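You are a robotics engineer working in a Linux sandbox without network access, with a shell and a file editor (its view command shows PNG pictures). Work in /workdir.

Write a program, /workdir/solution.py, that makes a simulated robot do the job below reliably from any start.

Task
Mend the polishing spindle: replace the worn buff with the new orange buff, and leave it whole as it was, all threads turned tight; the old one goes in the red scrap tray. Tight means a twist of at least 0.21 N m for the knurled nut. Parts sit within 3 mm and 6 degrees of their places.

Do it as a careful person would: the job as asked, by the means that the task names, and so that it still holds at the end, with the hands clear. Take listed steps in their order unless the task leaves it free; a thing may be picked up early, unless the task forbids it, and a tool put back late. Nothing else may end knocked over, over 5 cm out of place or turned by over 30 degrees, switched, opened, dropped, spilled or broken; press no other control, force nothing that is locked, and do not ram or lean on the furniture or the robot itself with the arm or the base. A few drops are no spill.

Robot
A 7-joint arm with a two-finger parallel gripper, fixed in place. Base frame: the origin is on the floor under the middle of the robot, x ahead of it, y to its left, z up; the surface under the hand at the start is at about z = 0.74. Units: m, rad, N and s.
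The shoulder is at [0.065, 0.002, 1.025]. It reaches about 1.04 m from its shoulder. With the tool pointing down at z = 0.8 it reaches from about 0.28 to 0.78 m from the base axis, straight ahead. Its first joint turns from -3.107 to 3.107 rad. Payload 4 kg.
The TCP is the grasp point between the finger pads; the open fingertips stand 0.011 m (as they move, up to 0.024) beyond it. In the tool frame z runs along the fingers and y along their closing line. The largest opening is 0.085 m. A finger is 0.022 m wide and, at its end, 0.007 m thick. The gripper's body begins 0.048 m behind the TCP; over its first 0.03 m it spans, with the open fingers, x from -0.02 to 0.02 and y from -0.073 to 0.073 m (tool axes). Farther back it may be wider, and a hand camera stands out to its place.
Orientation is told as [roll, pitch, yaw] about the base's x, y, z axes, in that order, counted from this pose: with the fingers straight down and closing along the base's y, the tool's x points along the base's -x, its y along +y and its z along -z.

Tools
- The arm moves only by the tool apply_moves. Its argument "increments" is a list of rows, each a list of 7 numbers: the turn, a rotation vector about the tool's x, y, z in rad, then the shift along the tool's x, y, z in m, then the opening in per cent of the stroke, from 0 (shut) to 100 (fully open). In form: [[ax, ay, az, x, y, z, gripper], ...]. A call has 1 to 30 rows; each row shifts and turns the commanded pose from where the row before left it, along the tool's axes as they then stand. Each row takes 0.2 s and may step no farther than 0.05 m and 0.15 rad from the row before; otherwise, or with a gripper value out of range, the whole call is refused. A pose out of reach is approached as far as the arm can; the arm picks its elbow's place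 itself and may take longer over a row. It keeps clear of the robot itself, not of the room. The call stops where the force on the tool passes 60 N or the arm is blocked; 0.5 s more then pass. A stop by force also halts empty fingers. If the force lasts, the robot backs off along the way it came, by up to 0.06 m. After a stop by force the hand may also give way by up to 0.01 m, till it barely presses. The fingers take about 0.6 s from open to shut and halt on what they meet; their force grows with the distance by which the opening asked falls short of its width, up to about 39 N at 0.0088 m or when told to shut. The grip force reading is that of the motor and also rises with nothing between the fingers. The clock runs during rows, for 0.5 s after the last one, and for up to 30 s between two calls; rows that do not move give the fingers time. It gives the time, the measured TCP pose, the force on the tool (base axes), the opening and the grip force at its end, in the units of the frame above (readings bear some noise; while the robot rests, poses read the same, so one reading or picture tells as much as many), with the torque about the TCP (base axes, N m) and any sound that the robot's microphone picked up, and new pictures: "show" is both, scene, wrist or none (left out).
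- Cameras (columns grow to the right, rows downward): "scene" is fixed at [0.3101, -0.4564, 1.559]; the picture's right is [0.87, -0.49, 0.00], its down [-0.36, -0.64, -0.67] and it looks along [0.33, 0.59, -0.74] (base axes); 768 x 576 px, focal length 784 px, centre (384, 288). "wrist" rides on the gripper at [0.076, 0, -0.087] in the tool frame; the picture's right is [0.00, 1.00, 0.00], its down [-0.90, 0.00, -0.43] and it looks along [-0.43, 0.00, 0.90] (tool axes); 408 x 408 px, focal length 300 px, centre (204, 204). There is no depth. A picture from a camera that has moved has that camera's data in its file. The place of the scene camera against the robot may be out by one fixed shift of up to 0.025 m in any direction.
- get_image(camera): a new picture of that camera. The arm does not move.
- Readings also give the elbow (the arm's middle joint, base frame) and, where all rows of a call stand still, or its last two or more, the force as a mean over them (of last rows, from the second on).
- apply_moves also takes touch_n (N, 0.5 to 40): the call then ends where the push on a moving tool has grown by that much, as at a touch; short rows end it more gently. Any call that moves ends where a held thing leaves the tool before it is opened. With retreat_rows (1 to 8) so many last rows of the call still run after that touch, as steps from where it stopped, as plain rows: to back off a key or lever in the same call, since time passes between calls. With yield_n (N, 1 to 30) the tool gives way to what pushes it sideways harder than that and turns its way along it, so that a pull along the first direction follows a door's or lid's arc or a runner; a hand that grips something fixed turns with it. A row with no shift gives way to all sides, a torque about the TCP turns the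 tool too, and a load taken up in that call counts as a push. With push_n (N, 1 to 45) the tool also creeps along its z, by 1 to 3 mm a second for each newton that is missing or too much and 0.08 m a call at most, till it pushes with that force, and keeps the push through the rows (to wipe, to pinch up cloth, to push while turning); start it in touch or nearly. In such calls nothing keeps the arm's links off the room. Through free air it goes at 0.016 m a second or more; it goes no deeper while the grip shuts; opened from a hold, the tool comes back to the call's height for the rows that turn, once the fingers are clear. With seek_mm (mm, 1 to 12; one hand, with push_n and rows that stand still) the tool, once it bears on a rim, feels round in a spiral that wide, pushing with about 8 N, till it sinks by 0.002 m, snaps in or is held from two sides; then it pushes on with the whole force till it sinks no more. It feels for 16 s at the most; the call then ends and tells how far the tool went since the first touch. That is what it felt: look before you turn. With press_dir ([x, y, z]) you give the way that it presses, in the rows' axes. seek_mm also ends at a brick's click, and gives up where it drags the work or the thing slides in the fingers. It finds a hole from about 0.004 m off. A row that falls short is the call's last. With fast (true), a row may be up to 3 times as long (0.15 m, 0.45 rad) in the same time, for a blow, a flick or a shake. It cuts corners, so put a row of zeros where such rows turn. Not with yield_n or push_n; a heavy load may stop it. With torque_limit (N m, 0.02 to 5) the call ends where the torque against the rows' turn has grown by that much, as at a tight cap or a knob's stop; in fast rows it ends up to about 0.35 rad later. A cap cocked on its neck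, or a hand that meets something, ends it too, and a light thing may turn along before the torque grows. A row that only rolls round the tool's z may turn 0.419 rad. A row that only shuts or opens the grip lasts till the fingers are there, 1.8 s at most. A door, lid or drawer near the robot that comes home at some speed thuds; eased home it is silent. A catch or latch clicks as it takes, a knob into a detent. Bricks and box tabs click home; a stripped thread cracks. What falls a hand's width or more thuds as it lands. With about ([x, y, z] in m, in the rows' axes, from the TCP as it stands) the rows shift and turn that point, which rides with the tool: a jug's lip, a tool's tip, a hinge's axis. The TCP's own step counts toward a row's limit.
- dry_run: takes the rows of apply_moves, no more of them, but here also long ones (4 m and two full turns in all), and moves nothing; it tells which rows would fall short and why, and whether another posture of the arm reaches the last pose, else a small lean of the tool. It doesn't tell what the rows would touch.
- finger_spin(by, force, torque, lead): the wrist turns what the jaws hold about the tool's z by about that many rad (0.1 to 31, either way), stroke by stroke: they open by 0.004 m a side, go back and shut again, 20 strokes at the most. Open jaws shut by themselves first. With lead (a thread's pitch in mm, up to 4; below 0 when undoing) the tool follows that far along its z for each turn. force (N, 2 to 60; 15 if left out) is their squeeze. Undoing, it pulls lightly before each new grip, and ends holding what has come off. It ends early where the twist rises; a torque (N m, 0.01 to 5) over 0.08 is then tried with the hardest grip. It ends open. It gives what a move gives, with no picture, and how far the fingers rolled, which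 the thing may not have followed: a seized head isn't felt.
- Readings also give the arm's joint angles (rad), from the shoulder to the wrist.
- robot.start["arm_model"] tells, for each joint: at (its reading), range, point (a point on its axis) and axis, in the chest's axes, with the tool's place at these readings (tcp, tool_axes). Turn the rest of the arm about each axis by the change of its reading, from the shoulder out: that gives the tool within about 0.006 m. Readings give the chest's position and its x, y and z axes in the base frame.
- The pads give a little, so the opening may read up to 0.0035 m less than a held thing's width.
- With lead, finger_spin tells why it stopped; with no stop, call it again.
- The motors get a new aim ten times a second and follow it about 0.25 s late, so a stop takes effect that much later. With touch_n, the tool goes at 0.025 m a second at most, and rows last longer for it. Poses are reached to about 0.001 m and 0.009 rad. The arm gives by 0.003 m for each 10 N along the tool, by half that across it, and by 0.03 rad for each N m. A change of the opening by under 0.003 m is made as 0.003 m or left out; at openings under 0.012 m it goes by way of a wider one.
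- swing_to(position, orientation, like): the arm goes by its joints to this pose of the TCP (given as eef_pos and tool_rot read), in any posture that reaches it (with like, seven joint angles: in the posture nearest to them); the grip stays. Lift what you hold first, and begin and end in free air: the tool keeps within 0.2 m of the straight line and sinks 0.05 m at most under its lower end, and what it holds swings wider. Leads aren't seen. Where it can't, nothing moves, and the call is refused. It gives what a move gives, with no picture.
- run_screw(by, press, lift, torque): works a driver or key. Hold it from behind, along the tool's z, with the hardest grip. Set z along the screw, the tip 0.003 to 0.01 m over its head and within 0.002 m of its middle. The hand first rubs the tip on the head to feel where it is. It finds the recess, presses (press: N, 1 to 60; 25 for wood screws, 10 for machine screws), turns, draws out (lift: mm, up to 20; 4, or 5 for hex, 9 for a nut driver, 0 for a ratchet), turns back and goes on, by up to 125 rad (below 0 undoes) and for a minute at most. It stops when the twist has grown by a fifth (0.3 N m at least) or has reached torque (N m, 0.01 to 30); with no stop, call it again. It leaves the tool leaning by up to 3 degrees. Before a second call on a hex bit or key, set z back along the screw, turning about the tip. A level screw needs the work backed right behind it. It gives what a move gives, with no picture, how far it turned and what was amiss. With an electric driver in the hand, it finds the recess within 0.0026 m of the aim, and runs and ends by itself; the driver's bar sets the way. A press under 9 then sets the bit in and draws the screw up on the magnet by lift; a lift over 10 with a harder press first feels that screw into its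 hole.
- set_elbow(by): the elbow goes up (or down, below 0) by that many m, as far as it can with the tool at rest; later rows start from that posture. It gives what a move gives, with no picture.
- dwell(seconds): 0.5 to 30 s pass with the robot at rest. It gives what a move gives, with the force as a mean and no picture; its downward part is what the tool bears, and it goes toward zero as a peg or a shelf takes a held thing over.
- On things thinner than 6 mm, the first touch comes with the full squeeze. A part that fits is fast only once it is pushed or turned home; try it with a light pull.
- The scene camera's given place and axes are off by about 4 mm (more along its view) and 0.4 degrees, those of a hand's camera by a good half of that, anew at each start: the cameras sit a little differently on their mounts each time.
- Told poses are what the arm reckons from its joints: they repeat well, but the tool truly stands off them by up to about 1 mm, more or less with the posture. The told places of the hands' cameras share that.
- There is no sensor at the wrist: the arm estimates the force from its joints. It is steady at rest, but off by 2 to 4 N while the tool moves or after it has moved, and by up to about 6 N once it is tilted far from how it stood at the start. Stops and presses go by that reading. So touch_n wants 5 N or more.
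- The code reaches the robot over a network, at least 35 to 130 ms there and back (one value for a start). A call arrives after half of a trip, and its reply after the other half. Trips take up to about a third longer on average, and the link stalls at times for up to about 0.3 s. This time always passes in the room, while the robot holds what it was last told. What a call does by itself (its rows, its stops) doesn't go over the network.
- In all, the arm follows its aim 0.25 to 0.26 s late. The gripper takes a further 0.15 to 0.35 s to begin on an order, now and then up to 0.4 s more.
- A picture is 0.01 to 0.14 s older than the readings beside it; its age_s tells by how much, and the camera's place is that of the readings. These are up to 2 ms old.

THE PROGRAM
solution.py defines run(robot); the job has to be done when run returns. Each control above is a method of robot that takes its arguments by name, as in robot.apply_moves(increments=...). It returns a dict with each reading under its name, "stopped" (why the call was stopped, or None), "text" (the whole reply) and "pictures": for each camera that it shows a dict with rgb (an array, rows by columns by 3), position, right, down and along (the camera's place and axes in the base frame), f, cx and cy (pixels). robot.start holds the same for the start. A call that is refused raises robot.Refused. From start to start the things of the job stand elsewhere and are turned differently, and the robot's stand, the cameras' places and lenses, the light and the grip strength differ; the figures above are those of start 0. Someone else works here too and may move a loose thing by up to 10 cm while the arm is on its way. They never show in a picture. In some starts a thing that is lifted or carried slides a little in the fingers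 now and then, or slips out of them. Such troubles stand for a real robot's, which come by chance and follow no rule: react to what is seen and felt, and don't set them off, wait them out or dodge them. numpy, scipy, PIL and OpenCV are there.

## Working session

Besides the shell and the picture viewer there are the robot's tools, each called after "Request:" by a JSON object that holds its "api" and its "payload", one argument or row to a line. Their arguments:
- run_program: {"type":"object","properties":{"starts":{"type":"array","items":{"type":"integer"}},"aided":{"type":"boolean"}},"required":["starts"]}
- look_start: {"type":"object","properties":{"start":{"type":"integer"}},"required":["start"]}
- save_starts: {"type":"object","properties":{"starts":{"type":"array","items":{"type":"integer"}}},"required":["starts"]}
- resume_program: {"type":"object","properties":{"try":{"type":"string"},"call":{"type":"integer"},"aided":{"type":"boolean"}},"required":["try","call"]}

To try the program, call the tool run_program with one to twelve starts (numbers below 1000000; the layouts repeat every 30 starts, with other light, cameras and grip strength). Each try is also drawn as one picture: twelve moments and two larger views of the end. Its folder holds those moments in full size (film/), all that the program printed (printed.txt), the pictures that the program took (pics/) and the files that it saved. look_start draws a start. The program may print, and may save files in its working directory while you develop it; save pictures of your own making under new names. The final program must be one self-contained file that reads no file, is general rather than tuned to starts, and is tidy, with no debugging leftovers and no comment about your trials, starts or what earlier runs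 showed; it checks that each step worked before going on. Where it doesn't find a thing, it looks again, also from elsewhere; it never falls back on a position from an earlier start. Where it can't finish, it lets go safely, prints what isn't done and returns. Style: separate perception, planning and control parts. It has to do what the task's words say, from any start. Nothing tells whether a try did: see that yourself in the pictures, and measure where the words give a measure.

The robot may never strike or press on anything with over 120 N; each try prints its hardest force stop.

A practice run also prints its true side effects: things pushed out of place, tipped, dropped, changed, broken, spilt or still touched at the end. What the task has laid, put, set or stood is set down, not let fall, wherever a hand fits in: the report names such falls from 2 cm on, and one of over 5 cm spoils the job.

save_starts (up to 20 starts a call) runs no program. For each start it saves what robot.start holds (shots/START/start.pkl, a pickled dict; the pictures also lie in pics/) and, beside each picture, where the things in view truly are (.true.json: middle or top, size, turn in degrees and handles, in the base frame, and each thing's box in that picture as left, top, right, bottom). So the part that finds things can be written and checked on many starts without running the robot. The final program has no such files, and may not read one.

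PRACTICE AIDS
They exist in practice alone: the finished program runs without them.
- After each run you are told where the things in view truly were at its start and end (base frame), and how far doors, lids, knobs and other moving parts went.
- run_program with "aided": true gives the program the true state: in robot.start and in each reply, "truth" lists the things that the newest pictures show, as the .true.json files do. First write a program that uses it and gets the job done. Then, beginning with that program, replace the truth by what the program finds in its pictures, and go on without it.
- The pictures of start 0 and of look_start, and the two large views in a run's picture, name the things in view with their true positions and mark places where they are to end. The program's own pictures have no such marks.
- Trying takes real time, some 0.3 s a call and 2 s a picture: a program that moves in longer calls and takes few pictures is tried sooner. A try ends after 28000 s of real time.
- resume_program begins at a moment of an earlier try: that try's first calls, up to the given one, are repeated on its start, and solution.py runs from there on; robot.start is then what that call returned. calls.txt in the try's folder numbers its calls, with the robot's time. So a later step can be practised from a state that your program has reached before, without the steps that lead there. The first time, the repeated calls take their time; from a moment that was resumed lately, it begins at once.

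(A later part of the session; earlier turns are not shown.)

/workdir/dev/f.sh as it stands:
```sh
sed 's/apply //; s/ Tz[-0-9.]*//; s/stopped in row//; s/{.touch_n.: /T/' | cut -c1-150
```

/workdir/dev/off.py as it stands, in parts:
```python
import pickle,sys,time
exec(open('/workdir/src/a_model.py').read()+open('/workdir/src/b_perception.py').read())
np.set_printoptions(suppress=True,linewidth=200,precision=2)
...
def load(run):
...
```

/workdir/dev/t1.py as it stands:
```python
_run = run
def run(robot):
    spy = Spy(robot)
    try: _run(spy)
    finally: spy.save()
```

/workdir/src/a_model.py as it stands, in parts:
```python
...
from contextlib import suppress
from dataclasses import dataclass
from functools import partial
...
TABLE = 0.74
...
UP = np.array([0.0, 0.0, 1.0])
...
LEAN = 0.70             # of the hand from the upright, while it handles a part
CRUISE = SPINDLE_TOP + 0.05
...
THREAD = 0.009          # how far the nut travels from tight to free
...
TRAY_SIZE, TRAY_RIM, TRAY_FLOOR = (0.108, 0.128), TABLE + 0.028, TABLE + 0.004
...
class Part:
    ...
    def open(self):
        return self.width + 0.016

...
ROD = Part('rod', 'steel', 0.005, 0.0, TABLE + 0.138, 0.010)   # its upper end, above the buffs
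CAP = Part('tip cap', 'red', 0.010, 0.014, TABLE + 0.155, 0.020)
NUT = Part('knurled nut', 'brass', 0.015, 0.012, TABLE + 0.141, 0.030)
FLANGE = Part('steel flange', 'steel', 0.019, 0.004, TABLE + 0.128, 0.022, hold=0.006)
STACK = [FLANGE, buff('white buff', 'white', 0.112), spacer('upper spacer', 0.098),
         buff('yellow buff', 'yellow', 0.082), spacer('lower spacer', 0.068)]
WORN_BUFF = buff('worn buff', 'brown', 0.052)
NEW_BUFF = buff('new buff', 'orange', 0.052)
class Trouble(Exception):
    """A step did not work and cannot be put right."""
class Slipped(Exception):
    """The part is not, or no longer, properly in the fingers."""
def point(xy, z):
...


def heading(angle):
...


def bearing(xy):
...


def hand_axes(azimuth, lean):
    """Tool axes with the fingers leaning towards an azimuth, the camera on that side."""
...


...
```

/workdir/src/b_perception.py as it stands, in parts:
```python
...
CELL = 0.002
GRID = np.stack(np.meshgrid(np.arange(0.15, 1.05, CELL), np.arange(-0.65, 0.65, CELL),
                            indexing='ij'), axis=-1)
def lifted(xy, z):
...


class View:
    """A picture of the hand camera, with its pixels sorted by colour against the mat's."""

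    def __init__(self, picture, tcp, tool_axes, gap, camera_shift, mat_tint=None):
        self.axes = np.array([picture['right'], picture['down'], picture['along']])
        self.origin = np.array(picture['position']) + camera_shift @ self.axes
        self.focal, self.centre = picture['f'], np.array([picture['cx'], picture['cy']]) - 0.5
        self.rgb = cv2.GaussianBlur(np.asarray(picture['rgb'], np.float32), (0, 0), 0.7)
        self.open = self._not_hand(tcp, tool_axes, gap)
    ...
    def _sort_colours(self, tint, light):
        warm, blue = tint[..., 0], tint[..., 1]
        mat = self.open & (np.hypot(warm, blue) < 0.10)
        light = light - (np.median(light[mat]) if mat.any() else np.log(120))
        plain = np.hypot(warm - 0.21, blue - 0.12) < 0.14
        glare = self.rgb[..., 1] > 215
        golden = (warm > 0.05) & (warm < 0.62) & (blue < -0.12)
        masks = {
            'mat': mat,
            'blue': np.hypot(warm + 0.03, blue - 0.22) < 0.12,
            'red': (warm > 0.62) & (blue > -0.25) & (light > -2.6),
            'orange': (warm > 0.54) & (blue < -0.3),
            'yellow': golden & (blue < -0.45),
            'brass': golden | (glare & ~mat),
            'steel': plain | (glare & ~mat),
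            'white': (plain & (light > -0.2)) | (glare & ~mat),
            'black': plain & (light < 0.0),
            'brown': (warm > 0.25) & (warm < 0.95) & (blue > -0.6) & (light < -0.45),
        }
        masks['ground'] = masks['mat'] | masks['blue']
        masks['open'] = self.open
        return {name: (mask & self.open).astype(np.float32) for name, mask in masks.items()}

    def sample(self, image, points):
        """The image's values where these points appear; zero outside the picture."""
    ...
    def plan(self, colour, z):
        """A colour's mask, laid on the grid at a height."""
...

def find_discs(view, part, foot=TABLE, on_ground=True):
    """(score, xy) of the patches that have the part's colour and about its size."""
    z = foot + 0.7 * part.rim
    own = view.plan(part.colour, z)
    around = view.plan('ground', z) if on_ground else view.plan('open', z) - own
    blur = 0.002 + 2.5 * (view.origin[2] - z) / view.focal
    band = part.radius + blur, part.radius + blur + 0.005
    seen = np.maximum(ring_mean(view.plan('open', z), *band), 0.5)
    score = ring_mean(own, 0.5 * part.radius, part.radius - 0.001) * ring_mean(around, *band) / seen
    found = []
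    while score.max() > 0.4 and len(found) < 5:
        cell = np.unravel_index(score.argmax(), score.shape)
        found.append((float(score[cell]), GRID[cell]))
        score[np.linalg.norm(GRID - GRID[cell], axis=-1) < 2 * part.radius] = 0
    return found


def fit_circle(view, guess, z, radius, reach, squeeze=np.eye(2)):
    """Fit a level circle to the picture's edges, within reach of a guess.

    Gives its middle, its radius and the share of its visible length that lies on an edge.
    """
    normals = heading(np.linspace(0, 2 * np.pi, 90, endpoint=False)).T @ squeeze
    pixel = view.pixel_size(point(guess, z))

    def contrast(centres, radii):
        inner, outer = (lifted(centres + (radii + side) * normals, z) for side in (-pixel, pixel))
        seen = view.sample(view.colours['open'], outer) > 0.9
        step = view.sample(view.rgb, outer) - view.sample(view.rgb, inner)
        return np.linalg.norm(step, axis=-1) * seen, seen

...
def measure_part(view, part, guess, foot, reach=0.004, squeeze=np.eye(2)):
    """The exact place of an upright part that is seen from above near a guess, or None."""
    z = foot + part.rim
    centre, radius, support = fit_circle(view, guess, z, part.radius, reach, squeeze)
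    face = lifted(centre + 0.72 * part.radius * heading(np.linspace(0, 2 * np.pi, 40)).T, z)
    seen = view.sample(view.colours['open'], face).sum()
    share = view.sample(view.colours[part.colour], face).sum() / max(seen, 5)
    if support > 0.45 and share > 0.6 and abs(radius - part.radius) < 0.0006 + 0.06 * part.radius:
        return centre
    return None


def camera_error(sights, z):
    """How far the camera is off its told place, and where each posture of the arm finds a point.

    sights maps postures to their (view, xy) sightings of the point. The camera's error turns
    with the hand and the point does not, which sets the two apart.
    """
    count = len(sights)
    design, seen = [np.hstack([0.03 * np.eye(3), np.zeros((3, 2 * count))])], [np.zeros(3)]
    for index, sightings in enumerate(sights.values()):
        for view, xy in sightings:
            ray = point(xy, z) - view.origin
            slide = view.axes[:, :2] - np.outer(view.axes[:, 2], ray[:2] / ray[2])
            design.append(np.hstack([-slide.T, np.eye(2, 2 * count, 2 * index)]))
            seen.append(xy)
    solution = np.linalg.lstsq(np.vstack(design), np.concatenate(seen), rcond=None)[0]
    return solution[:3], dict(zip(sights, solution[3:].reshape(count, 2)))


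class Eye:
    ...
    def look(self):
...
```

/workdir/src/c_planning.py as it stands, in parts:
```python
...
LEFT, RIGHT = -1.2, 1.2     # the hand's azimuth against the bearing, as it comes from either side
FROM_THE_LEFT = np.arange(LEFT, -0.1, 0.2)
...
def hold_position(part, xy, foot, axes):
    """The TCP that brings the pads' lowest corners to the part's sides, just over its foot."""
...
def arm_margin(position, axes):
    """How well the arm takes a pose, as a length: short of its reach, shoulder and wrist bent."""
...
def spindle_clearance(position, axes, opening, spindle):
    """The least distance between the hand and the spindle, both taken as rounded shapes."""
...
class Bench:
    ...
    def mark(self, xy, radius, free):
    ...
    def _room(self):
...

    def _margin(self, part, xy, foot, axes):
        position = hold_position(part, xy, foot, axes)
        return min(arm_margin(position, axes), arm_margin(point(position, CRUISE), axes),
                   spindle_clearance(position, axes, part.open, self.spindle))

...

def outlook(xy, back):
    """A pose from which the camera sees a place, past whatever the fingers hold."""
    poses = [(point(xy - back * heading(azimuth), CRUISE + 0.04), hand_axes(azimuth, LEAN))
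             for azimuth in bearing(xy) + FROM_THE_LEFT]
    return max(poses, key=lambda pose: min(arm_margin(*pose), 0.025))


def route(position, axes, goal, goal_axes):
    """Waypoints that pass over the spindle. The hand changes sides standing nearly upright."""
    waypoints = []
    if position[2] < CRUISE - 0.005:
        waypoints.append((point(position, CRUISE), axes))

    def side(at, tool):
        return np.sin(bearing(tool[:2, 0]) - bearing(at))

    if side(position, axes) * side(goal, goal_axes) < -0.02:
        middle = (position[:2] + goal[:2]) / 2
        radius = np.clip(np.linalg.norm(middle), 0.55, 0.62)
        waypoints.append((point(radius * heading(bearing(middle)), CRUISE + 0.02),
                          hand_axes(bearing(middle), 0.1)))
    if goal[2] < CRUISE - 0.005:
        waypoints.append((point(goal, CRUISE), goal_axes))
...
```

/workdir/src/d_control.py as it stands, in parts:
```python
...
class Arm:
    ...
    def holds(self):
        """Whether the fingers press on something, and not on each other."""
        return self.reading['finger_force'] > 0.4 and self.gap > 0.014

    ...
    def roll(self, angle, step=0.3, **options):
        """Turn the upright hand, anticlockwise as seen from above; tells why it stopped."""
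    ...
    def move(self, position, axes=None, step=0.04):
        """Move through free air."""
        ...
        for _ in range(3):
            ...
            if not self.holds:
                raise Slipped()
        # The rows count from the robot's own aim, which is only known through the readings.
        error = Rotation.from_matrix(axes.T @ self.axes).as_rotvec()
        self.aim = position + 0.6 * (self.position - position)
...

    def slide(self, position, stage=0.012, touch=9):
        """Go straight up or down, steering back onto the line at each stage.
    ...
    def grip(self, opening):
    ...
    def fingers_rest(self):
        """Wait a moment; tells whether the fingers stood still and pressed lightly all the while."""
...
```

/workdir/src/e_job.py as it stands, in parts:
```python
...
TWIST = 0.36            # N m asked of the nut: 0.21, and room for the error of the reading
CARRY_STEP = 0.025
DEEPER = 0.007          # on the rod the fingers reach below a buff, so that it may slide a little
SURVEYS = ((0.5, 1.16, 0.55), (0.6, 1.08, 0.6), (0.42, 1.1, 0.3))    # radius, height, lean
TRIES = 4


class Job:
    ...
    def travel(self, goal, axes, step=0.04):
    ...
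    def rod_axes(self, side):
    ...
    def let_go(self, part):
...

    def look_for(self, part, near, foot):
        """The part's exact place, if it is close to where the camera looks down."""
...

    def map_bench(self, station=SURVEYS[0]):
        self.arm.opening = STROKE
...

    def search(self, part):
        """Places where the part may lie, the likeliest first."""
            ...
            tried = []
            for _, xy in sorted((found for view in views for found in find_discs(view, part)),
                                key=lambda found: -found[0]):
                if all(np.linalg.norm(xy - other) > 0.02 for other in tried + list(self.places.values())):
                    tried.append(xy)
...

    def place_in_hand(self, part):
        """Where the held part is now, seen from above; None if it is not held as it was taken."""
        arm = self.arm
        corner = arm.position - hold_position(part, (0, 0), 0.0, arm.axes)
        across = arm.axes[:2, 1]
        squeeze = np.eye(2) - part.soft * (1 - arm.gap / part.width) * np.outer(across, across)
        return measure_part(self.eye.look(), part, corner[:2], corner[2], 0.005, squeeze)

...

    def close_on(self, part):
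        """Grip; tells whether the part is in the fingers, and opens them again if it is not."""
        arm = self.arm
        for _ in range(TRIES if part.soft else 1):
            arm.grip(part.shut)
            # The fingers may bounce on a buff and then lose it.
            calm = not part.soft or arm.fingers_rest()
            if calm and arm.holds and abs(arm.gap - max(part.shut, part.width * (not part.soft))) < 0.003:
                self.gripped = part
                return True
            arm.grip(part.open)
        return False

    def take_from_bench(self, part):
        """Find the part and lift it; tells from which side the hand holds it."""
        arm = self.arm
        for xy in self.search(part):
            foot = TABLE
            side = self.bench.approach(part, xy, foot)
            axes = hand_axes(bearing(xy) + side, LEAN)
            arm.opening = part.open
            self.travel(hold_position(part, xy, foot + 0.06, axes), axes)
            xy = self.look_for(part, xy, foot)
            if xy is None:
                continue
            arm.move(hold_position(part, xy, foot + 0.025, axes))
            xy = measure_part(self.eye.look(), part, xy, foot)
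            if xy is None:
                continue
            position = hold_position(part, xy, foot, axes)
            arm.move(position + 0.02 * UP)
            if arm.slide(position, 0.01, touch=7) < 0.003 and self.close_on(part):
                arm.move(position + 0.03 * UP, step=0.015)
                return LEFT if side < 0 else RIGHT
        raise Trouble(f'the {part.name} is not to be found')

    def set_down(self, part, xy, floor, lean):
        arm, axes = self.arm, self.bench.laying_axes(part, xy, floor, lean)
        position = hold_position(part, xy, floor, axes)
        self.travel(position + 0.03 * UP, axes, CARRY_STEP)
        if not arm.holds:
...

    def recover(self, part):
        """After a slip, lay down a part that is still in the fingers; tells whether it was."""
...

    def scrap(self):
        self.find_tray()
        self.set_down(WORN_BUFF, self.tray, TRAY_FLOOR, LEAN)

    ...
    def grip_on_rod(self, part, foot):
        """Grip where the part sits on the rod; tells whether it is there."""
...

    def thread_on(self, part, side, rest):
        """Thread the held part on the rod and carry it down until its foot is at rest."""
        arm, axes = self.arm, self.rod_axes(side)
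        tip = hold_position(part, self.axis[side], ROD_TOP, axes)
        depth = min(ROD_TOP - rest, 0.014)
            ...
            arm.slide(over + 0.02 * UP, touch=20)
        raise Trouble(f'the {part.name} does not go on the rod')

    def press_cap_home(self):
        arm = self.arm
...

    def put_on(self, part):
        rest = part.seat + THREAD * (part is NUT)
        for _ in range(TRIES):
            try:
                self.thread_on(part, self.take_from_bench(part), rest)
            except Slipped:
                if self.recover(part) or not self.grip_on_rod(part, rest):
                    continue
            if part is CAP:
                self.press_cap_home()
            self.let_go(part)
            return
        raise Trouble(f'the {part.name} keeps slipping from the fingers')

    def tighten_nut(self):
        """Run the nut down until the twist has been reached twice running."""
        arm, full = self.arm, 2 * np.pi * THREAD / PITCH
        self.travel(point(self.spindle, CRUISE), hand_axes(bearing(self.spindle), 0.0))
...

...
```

```bash
cd /workdir && tail -34 runs/033_start19/trace.txt | sh dev/f.sh | cut -c1-140
```

```text
#50 t462 n4  p[0.4526, -0.2159, 0.8229] F[0.2, 0.4, -0.9] g36.3/42.7 steel [0.453, -0.226, 0.807] t180
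#51 t463 n4  p[0.4526, -0.2159, 0.9646] F[-0.5, 1.9, -1.8] g36.3/43.0 steel [0.453, -0.226, 0.949] t179
#52 t467 n15  p[0.4514, -0.2373, 0.9642] F[0.1, 0.8, 0.9] g36.3/42.8 steel [0.453, -0.218, 0.961] t66
#53 t468 n4  p[0.4508, -0.2367, 0.8053] F[0.3, 0.3, 0.6] g36.3/42.9 steel [0.453, -0.218, 0.802] t66
#54 t471 n11 T6} p[0.4507, -0.2352, 0.7655] F[-1.1, 0.4, 0.8] g36.3/42.8 steel [0.453, -0.216, 0.762] t66
>> let_go steel flange
#55 t472 n1  p[0.4507, -0.2351, 0.7655] F[-1.1, 0.4, 1.5] g54.7/0.0 steel [0.451, -0.233, 0.746] t0
#56 t475 n10  p[0.4502, -0.2336, 0.9647] F[-1.5, 0.1, 0.8] g54.7/0.0 steel [0.451, -0.233, 0.746] t0
#57 t478 n12  p[0.4538, -0.2184, 0.9643] F[-1.1, 0.7, 1.2] g50.8/0.0 steel [0.451, -0.233, 0.746] t0
#58 t479 n4  p[0.452, -0.2192, 0.8268] F[-0.7, 1.0, 0.2] g50.8/0.0 steel [0.451, -0.233, 0.746] t0
#60 t481 n4  p[0.4519, -0.219, 0.9647] F[-0.2, 0.0, 0.8] g37.5/0.1 steel [0.451, -0.233, 0.746] t0
#61 t484 n12  p[0.4504, -0.242, 0.9649] F[-0.5, 1.2, 1.6] g37.5/0.0 steel [0.451, -0.233, 0.746] t0
#62 t485 n4  p[0.4492, -0.2413, 0.809] F[-0.4, 0.2, 0.6] g37.5/0.0 steel [0.451, -0.233, 0.746] t0
#63 t487 n6 T7} p[0.45, -0.2423, 0.7891] F[0.6, 0.7, 0.4] g37.5/0.0 steel [0.451, -0.233, 0.746] t0
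#64 t488 n5 T7} p[0.4499, -0.2414, 0.7691] F[-0.1, 0.9, 1.6] g37.5/0.0 steel [0.451, -0.233, 0.746] t0
#65 t490 n1  p[0.4498, -0.2415, 0.7691] F[-0.2, 0.8, 1.6] g21.2/42.8 steel [0.451, -0.233, 0.747] t0
#66 t491 n3  p[0.45, -0.2424, 0.8301] F[0.2, 1.2, -0.2] g21.2/43.2 steel [0.451, -0.234, 0.807] t0
#67 t492 n4  p[0.4504, -0.2426, 0.964] F[-0.2, 0.0, 0.4] g21.2/42.8 steel [0.451, -0.234, 0.941] t0
#68 t496 n15  p[0.4531, -0.2157, 0.9637] F[-0.9, 1.7, -0.6] g21.2/42.6 steel [0.452, -0.239, 0.966] t117
#69 t497 n4  p[0.453, -0.2157, 0.8048] F[-0.8, 1.8, 0.9] g21.2/43.2 steel [0.452, -0.239, 0.807] t117
#70 t500 n11 T6} p[0.453, -0.2158, 0.7654] F[-0.2, 1.7, -0.9] g21.2/43.1 steel [0.452, -0.239, 0.767] t117
>> let_go steel flange
#71 t501 n1  p[0.453, -0.2158, 0.7655] F[-0.4, 1.7, -0.4] g38.4/0.0 steel [0.448, -0.239, 0.75] t153
#72 t504 n10  p[0.4534, -0.216, 0.9642] F[-1.1, 2.1, -0.7] g38.4/0.0 steel [0.442, -0.24, 0.746] t180
#73 t505 n4  p[0.4521, -0.2256, 0.9639] F[-0.3, 0.2, 1.4] g50.4/0.2 steel [0.442, -0.24, 0.746] t180
#74 t506 n4  p[0.4513, -0.2261, 0.8272] F[0.2, 0.6, 1.9] g50.4/0.0 steel [0.442, -0.24, 0.746] t180
#76 t508 n4  p[0.4515, -0.2259, 0.9642] F[-1.7, 0.2, -0.1] g54.5/0.0 steel [0.442, -0.24, 0.746] t180
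#77 t509 n4  p[0.4436, -0.2287, 0.9641] F[-0.9, 0.9, -0.8] g54.5/0.1 steel [0.442, -0.24, 0.746] t180
#78 t511 n5  p[0.4427, -0.2286, 0.8001] F[-0.6, 1.1, 0.3] g54.5/0.0 steel [0.442, -0.24, 0.746] t180
#79 t512 n6 T7} p[0.4439, -0.2279, 0.7809] F[-1.1, 0.7, 1.4] g54.5/0.1 steel [0.442, -0.24, 0.746] t180
#80 t514 n5 T7} p[0.4438, -0.2276, 0.7615] F[-0.9, 2.2, 0.7] g54.5/0.1 steel [0.442, -0.24, 0.746] t180
#81 t515 n1  p[0.4438, -0.2277, 0.7616] F[-0.9, 2.3, 0.4] g37.5/42.5 steel [0.443, -0.241, 0.747] t180
#82 t517 n4  p[0.444, -0.2279, 0.8218] F[-0.8, 1.2, 0.6] g35.7/2.2 steel [0.444, -0.24, 0.751] t160
#83 t517 n4  p[0.4443, -0.2278, 0.8308] F[0.0, 1.0, -0.4] g0.0/34.6  1: LEFT | steel [0.392, -0.237, 0.746] t0
```

```bash
cd /workdir && python3 - <<'EOF'
p='src/a_model.py'; s=open(p).read()
s=s.replace("from dataclasses import dataclass","from dataclasses import dataclass, replace")
s=s.replace("        return self.width + 0.016","        return 2 * self.radius + 0.016")
s=s.replace("STACK = [FLANGE,","UPTURNED_FLANGE = replace(FLANGE, width=2 * FLANGE.radius, hold=0.003)\nSTACK = [FLANGE,")
open(p,'w').write(s)

p='src/b_perception.py'; s=open(p).read()
s=s.replace('''        masks['ground'] = masks['mat'] | masks['blue']
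''','''        masks['ground'] = masks['mat'] | masks['blue'] | masks['red']
''')
s=s.replace('''    around = view.plan('ground', z) if on_ground else view.plan('open', z) - own
''','''    around = view.plan('ground' if on_ground else 'open', z) * (1 - own)
''')
s=s.replace('''def find_discs(view, part, foot=TABLE, on_ground=True):''','''def find_discs(view, part, foot=TABLE, on_ground=True, least=0.4):''').replace("while score.max() > 0.4 and","while score.max() > least and")
s=s.replace('''def camera_error(''','''def measure_lying_part(view, part, guess):
    """The place of a part that lies on its side and the azimuth of its top, or None.

    From above it is a rectangle. The cap's top is the side whose corners are cut off.
    """
    cell = 0.0005
    span = np.arange(-part.radius - 0.012, part.radius + 0.012, cell)
    patch = guess + np.stack(np.meshgrid(span, span), axis=-1)
    mask = view.sample(view.colours[part.colour], lifted(patch, TABLE + part.radius)) > 0.5
    mask = cv2.morphologyEx(mask.astype(np.uint8), cv2.MORPH_OPEN, np.ones((3, 3), np.uint8))
    outlines = cv2.findContours(mask, cv2.RETR_EXTERNAL, cv2.CHAIN_APPROX_SIMPLE)[0]
    if not outlines:
        return None
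    hull = cv2.convexHull(max(outlines, key=cv2.contourArea))
    middle, sides, angle = cv2.minAreaRect(hull)
    length, width = np.sort(sides) * cell
    if (cv2.contourArea(hull) < 0.87 * sides[0] * sides[1] or abs(width - 2 * part.radius) > 0.004
            or not -0.003 < length - part.rim < 0.009):
        return None
    corners = cv2.boxPoints((middle, sides, angle))
    cut = np.array([-cv2.pointPolygonTest(hull, corner.tolist(), True) for corner in corners])
    following = np.roll(corners, -1, axis=0)
    top = np.argmax(cut + np.roll(cut, -1) + 0.5 * np.linalg.norm(following - corners, axis=1))
    return patch[0, 0] + cell * np.array(middle), bearing((corners + following)[top] / 2 - middle)


def shows_bore(view, xy):
    """Whether the cap stands upside down: it is then darker in the middle than at the brim."""
    middle, brim = (view.sample(view.rgb, lifted(xy + radius * circle(20), TABLE + CAP.rim)).mean()
                    for radius in (0.003, 0.008))
    return middle < 0.85 * brim


def examine(view, part, near):
    """The place of a loose part below the camera, and the azimuth of its top if it has toppled."""
    spots = [xy for _, xy in find_discs(view, part, least=0.25) if np.linalg.norm(xy - near) < 0.03]
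    for guess in spots:
        if lying := measure_lying_part(view, part, guess):
            return lying
        xy = measure_part(view, part, guess, TABLE)
        if xy is not None:
            return xy, bearing(xy) if part is CAP and shows_bore(view, xy) else None
    return None, None


def camera_error(''')
s=s.replace("heading(np.linspace(0, 2 * np.pi, 90, endpoint=False)).T","circle(90)").replace("heading(np.linspace(0, 2 * np.pi, 40)).T","circle(40)")
s=s.replace('''class View:''','''def circle(count):
    return heading(np.linspace(0, 2 * np.pi, count, endpoint=False)).T


class View:''')
open(p,'w').write(s)

p='src/c_planning.py'; s=open(p).read()
a=s.index('    def _margin('); b=s.index('def outlook(')
s=s[:a]+'''    def _margin(self, part, xy, axes):
        position = hold_position(part, xy, TABLE, axes)
        return min(arm_margin(position, axes), arm_margin(point(position, CRUISE), axes),
                   spindle_clearance(position, axes, part.open, self.spindle))

    def free_spot(self, part, leans, spares=(0.045, 0.03)):
        """The nearest place to the spindle where the hand can handle the part at these leans."""
        room = self._room()[::4, ::4]
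        for spare in spares:
            spots = GRID[::4, ::4][room > part.radius + spare]
            nearby = self.spindle + [-0.1, 0.12]
            for xy in spots[np.argsort(np.linalg.norm(spots - nearby, axis=1))]:
                if all(self._margin(part, xy, hand_axes(bearing(xy) + LEFT, lean)) > 0.025
                       for lean in leans):
                    return xy
        raise Trouble(f'there is no room on the mat for the {part.name}')

    def laying_axes(self, part, xy, lean):
        """The hand's axes for laying a part down: from as far to the left as the arm likes."""
        return max((hand_axes(bearing(xy) + side, lean) for side in FROM_THE_LEFT),
                   key=lambda axes: min(self._margin(part, xy, axes), 0.025))

    def taking_axes(self, part, xy):
        """The leaning hand's axes that give arm and fingers most room at a part, or None."""
        self.mark(xy, part.radius + 0.014, True)
        room = self._room()

        def merit(side):
            axes = hand_axes(bearing(xy) + side, LEAN)
            tips = [xy + sign * (part.open / 2 + 0.006) * axes[:2, 1] - back * axes[:2, 2]
                    for sign in (-1, 1) for back in (0.0, 0.02)]
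            cells = np.clip(np.round((tips - GRID[0, 0]) / CELL), 0, np.array(room.shape) - 1)
            finger_room = room[tuple(cells.astype(int).T)].min()
            return (3 * min(self._margin(part, xy, axes), 0.025) + min(finger_room, 0.022)
                    - 0.002 * abs(abs(side) - RIGHT) - 0.001 * (side > 0))

        axes = hand_axes(bearing(xy) + max(np.arange(-1.6, 1.61, 0.1), key=merit), LEAN)
        return axes if self._margin(part, xy, axes) > -0.005 else None

    def tipping_axes(self, part, xy, top):
        """The upright hand's axes across a toppled part, facing its top if the wrist can, or None."""
        axes = hand_axes(top + np.pi * (np.cos(top - bearing(xy)) < -0.6), 0.0)
        return axes if self._margin(part, xy, axes) > 0 else None


def side_of(position, axes):
    """Below zero where the hand comes from the left, above zero where it comes from the right."""
    return np.sin(bearing(axes[:2, 0]) - bearing(position))


'''+s[b:]
s=s.replace('''    waypoints = []
    if position[2]''','''    if np.linalg.norm((goal - position)[:2]) < 0.03 and np.allclose(axes, goal_axes, atol=0.05):
        return [(goal, goal_axes)]
    waypoints = []
    if position[2]''')
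s=s.replace('''
    def side(at, tool):
        return np.sin(bearing(tool[:2, 0]) - bearing(at))

    if side(position, axes) * side(goal, goal_axes)''','''    if side_of(position, axes) * side_of(goal, goal_axes)''')
open(p,'w').write(s)

p='src/d_control.py'; s=open(p).read()
s=s.replace('''on something, and not on each other."""
        return self.reading['finger_force'] > 0.4 and self.gap > 0.014''','''on something thicker than the rod."""
        return self.reading['finger_force'] > 0.4 and self.gap > ROD.width + 0.001''')
open(p,'w').write(s)

p='src/e_job.py'; s=open(p).read()
a=s.index('    def look_for('); b=s.index('    def map_bench')
s=s[:a]+s[b:]
s=s.replace('''            for _, xy in sorted((found for view in views for found in find_discs(view, part)),
                                key=lambda found: -found[0]):
''','''            patches = [found for view in views for found in find_discs(view, part, least=0.25)]
            for _, xy in sorted(patches, key=lambda found: -found[0]):
''')
s=s.replace('''    def place_in_hand(''','''    def locate(self, part):
        """Bring the hand close over a loose part; gives its place, and its top if it has toppled."""
        self.arm.opening = part.open
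        for xy in self.search(part):
            axes = self.bench.taking_axes(part, xy)
            if axes is None:
                continue
            self.arm.opening = part.open
            for height in (0.06, 0.03):
                self.travel(hold_position(part, xy, TABLE + height, axes), axes)
                xy, top = examine(self.eye.look(), part, xy)
                if xy is None:
                    break
            else:
                return xy, top
        raise Trouble(f'the {part.name} is not to be found')

    def place_in_hand(''').replace('''toppled."""
        self.arm.opening = part.open
''','''toppled."""
''')
a=s.index('    def close_on('); b=s.index('    def recover(')
s=s[:a]+'''    def close_on(self, part):
        """Grip; tells whether something is held, and opens the fingers again if not."""
        arm = self.arm
        for _ in range(TRIES if part.soft else 1):
            arm.grip(part.shut)
            # The fingers may bounce on a buff, and would then lose it.
            if (not part.soft or arm.fingers_rest()) and arm.holds:
                self.gripped = part
                return True
            arm.grip(part.open)
        return False

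    def pick(self, part, xy, axes):
        """Lift a part from the bench; tells whether it sits in the fingers just as planned."""
        arm = self.arm
        position = hold_position(part, xy, TABLE, axes)
        self.travel(position + 0.02 * UP, axes)
        short = arm.slide(position, 0.01, touch=7)
        if short > 0.01 or not self.close_on(part):
            raise Slipped()
        arm.move(position + 0.04 * UP, step=0.015)
        return short < 0.003 and (part.soft or abs(arm.gap - part.width) < 0.003)

    def take_from_bench(self, part):
        """Find the part and lift it. One that has fallen badly is first stood on the mat anew."""
        for _ in range(TRIES):
            xy, top = self.locate(part)
            upright = None if top is None else self.bench.tipping_axes(part, xy, top)
            if upright is not None:
                self.pick(part, xy, upright)
                self.park(part, TIPPED)
            elif self.pick(part, xy, self.arm.aim_axes) and top is None:
                return
            elif part is FLANGE and self.arm.gap > FLANGE.width + 0.008:
                self.turn_flange_over()
            else:
                self.park(part)
        raise Trouble(f'the {part.name} does not come to stand upright')

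    def turn_flange_over(self):
        """That takes well over a right angle: the hand leans far forward, and then far back."""
        xy = self.bench.free_spot(FLANGE, (LEAN, FAR_FORWARD, FAR_BACK), spares=(0.11, 0.07))
        self.set_down(FLANGE, xy, LEAN)
        azimuth = bearing(xy) + LEFT
        self.pick(UPTURNED_FLANGE, xy + 0.007 * heading(azimuth), hand_axes(azimuth, FAR_FORWARD))
        self.set_down(UPTURNED_FLANGE, xy, FAR_BACK)
        self.places[FLANGE] = xy

    def set_down(self, part, xy, lean, floor=TABLE):
        arm, axes = self.arm, self.bench.laying_axes(part, xy, lean)
        position = hold_position(part, xy, floor, axes)
        self.travel(position + 0.03 * UP, axes, CARRY_STEP)
        if not arm.holds:
            raise Slipped()
        arm.slide(position - 0.001 * UP, 0.04, touch=6)
        self.let_go(part)

    def park(self, part, lean=None):
        """Lay the held part on a free spot, by default with the hand upright or leaning as it is."""
        if lean is None:
            lean = LEAN * (abs(self.arm.axes[2, 0]) > 0.1)
        xy = self.bench.free_spot(part, (lean, LEAN))
        self.set_down(part, xy, lean)
        self.places[part] = xy
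        self.bench.mark(xy, part.radius, False)

'''+s[b:]
s=s.replace("self.set_down(WORN_BUFF, self.tray, TRAY_FLOOR, LEAN)","self.set_down(WORN_BUFF, self.tray, LEAN, TRAY_FLOOR)")
s=s.replace("TRIES = 4\n","TRIES = 6\n").replace("CARRY_STEP =","TIPPED = 1.0            # a part that the upright hand took falls over when laid down at this lean\nFAR_FORWARD, FAR_BACK = 1.1, -0.9\nCARRY_STEP =")
s=s.replace('''    def thread_on(self, part, side, rest):''','''    def thread_on(self, part, rest):''').replace('''        arm, axes = self.arm, self.rod_axes(side)
        tip =''','''        arm = self.arm
        side = LEFT if side_of(arm.position, arm.axes) < 0 else RIGHT
        axes = self.rod_axes(side)
        tip =''')
s=s.replace('''        raise Trouble(f'the {part.name} does not go on the rod')

    def press''','''        raise Slipped()

    def press''')
a=s.index('    def put_on('); b=s.index('    def tighten_nut')
s=s[:a]+'''    def put_on(self, part):
        """Put a part on the rod. After a slip it is looked for there first, then on the bench."""
        rest = part.seat + THREAD * (part is NUT)
        for attempt in range(TRIES):
            try:
                if not (attempt and part not in self.places and self.grip_on_rod(part, rest)):
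                    self.take_from_bench(part)
                    self.thread_on(part, rest)
                if part is CAP:
                    self.press_cap_home()
                self.let_go(part)
                return
            except Slipped:
                self.recover(part)
        raise Trouble(f'the {part.name} does not go on the rod')

'''+s[b:]
open(p,'w').write(s)
EOF
sed -i "s/'search', 'tray_views',/'search', 'tray_views', 'let_go', 'take_posture',/" dev/t1.py; ./mk.sh t1
cat > dev/o4.py <<'EOF'
exec(open('/workdir/dev/off.py').read())
import glob,re,collections
parts={p.name:p for p in [CAP,NUT,*STACK,WORN_BUFF,NEW_BUFF]}
res=collections.defaultdict(list); ratios=[]
for d in sorted(glob.glob('/workdir/runs/02[5689]_start*')):
    run=d.split('/')[-1]; P,T=load(run); L=open(d+'/trace.txt').read().split('\n')
    n0=min(P); tint=View(*P[n0],np.zeros(3)).mat_tint
    for i,l in enumerate(L):
        m=re.match(r'>> look_for (.*) \[\s*(\S+)\s+(\S+?)\s*\]',l)
        if not m or not L[i+2].startswith('<< look_for'): continue
        n=int(re.match(r'#(\d+)',L[i-1])[1])+1; part=parts[m[1]]; near=np.array([float(m[2]),float(m[3])])
        for k in (n,n+2):
            if k not in P: continue
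            v=View(*P[k],np.array([0,0,-0.004]),tint); xy,top=examine(v,part,near)
            res[part.name].append('ok' if xy is not None and top is None else 'none' if xy is None else 'top')
            if res[part.name][-1]!='ok': print(run,k,part.name,xy,top)
            if part is CAP and xy is not None:
                a,b=(v.sample(v.rgb, lifted(xy + r * circle(20), TABLE + CAP.rim)).mean() for r in (0.003, 0.008)); ratios.append(round(a/b,2))
print({k:dict(collections.Counter(v)) for k,v in res.items()}); print(sorted(ratios))
P,T=load('031_start19'); tint=View(*P[min(P)],np.zeros(3)).mat_tint
for k,near in ((11,(.495,.137)),(13,(.495,.137)),(29,(.488,-.112)),(31,(.488,-.112)),(47,(.494,-.101)),(49,(.494,-.101))):
    v=View(*P[k],np.zeros(3),tint); xy,top=examine(v,CAP,np.array(near)); a,b=(v.sample(v.rgb, lifted(xy + r * circle(20), TABLE + CAP.rim)).mean() for r in (0.003, 0.008)); print(k,xy*1e3,top,a/b)
P,T=load('029_start12'); tint=View(*P[min(P)],np.zeros(3)).mat_tint
print(examine(View(*P[418],np.zeros(3),tint),STACK[2],np.array([.608,.166])))
EOF
python3 dev/o4.py
```

```text
028_start12 371 white buff None None
029_start22 248 new buff None None
029_start22 250 new buff None None
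{'new buff': {'ok': 58, 'none': 2}, 'lower spacer': {'ok': 51}, 'yellow buff': {'ok': 62}, 'upper spacer': {'ok': 54}, 'white buff': {'ok': 52, 'none': 1}, 'steel flange': {'ok': 48}, 'knurled nut': {'ok': 45}, 'tip cap': {'ok': 44}}
[np.float32(1.67), np.float32(1.68), np.float32(1.68), np.float32(1.69), np.float32(1.7), np.float32(1.7), np.float32(1.71), np.float32(1.72), np.float32(1.72), np.float32(1.72), np.float32(1.72), np.float32(1.73), np.float32(1.73), np.float32(1.73), np.float32(1.74), np.float32(1.74), np.float32(1.74), np.float32(1.74), np.float32(1.75), np.float32(1.75), np.float32(1.75), np.float32(1.75), np.float32(1.75), np.float32(1.76), np.float32(1.76), np.float32(1.76), np.float32(1.76), np.float32(1.76), np.float32(1.76), np.float32(1.76), np.float32(1.76), np.float32(1.77), np.float32(1.78), np.float32(1.78), np.float32(1.78), np.float32(1.79), np.float32(1.79), np.float32(1.79), np.float32(1.79), np.float32(1.79), np.float32(1.79), np.float32(1.8), np.float32(1.81), np.float32(1.84)]
11 [493.75 134.03] None 1.7425323
13 [494.23 133.85] None 1.7889502
29 [ 486.63 -113.35] -0.2288394275103576 0.6372262
31 [ 486.77 -114.11] -0.23027542586055952 0.723339
47 [ 492.45 -102.77] -1.4994888488327593 1.3506032
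49 [ 492.5  -103.48] -1.494024479121653 1.3822765
(None, None)
```

```bash
cd /workdir && ls && ls src dev runs | head -150 && wc -l src/*.py && cat mk.sh
```

```text
dev
mk.sh
pics
runs
shots
solution.py
src
start0
dev:
base.py
col.py
crop.py
f.sh
geo.py
ja.py
kin.py
lifts.py
m0.png
m1.png
m2.png
m3.png
m4.png
mont.py
o1.py
o2.py
o3.py
o4.py
off.py
reach.py
spy.py
st0.py
sum.py
t1.py
t2.py
t3.py
t4.py
t5.py
t6.py
t_collect.py
top.py
v.png
z0.png
z1.png

runs:
003_start0
004_start3
005_start0
006_start0
007_start0
008_start0
009_start0
010_start0
011_start0
012_start0
013_start0
014_start1
014_start12
014_start13
014_start14
014_start15
014_start2
014_start22
014_start26
014_start28
014_start5
014_start7
014_start8
015_start0
016_start0
017_start0
018_start0
019_start0
020_start0
021_start0
022_start0
023_start0
024_start0
025_start1
025_start2
025_start3
025_start4
026_start4
026_start5
026_start6
026_start7
026_start8
026_start9
027_start5
028_start10
028_start11
028_start12
028_start13
028_start14
028_start15
028_start16
028_start17
028_start18
028_start5
029_start10
029_start12
029_start13
029_start17
029_start19
029_start20
029_start21
029_start22
029_start23
029_start24
030_start20
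031_start19
032_start19
033_start19

src:
a_model.py
b_perception.py
c_planning.py
d_control.py
e_job.py
  106 src/a_model.py
  263 src/b_perception.py
  130 src/c_planning.py
  144 src/d_control.py
  455 src/e_job.py
 1098 total
#!/bin/bash
cd /workdir; cat src/[a-e]_*.py > solution.py; if [ -n "$1" ]; then cat dev/spy.py dev/$1.py >> solution.py; fi; python3 -c "import ast;ast.parse(open('solution.py').read())"
```

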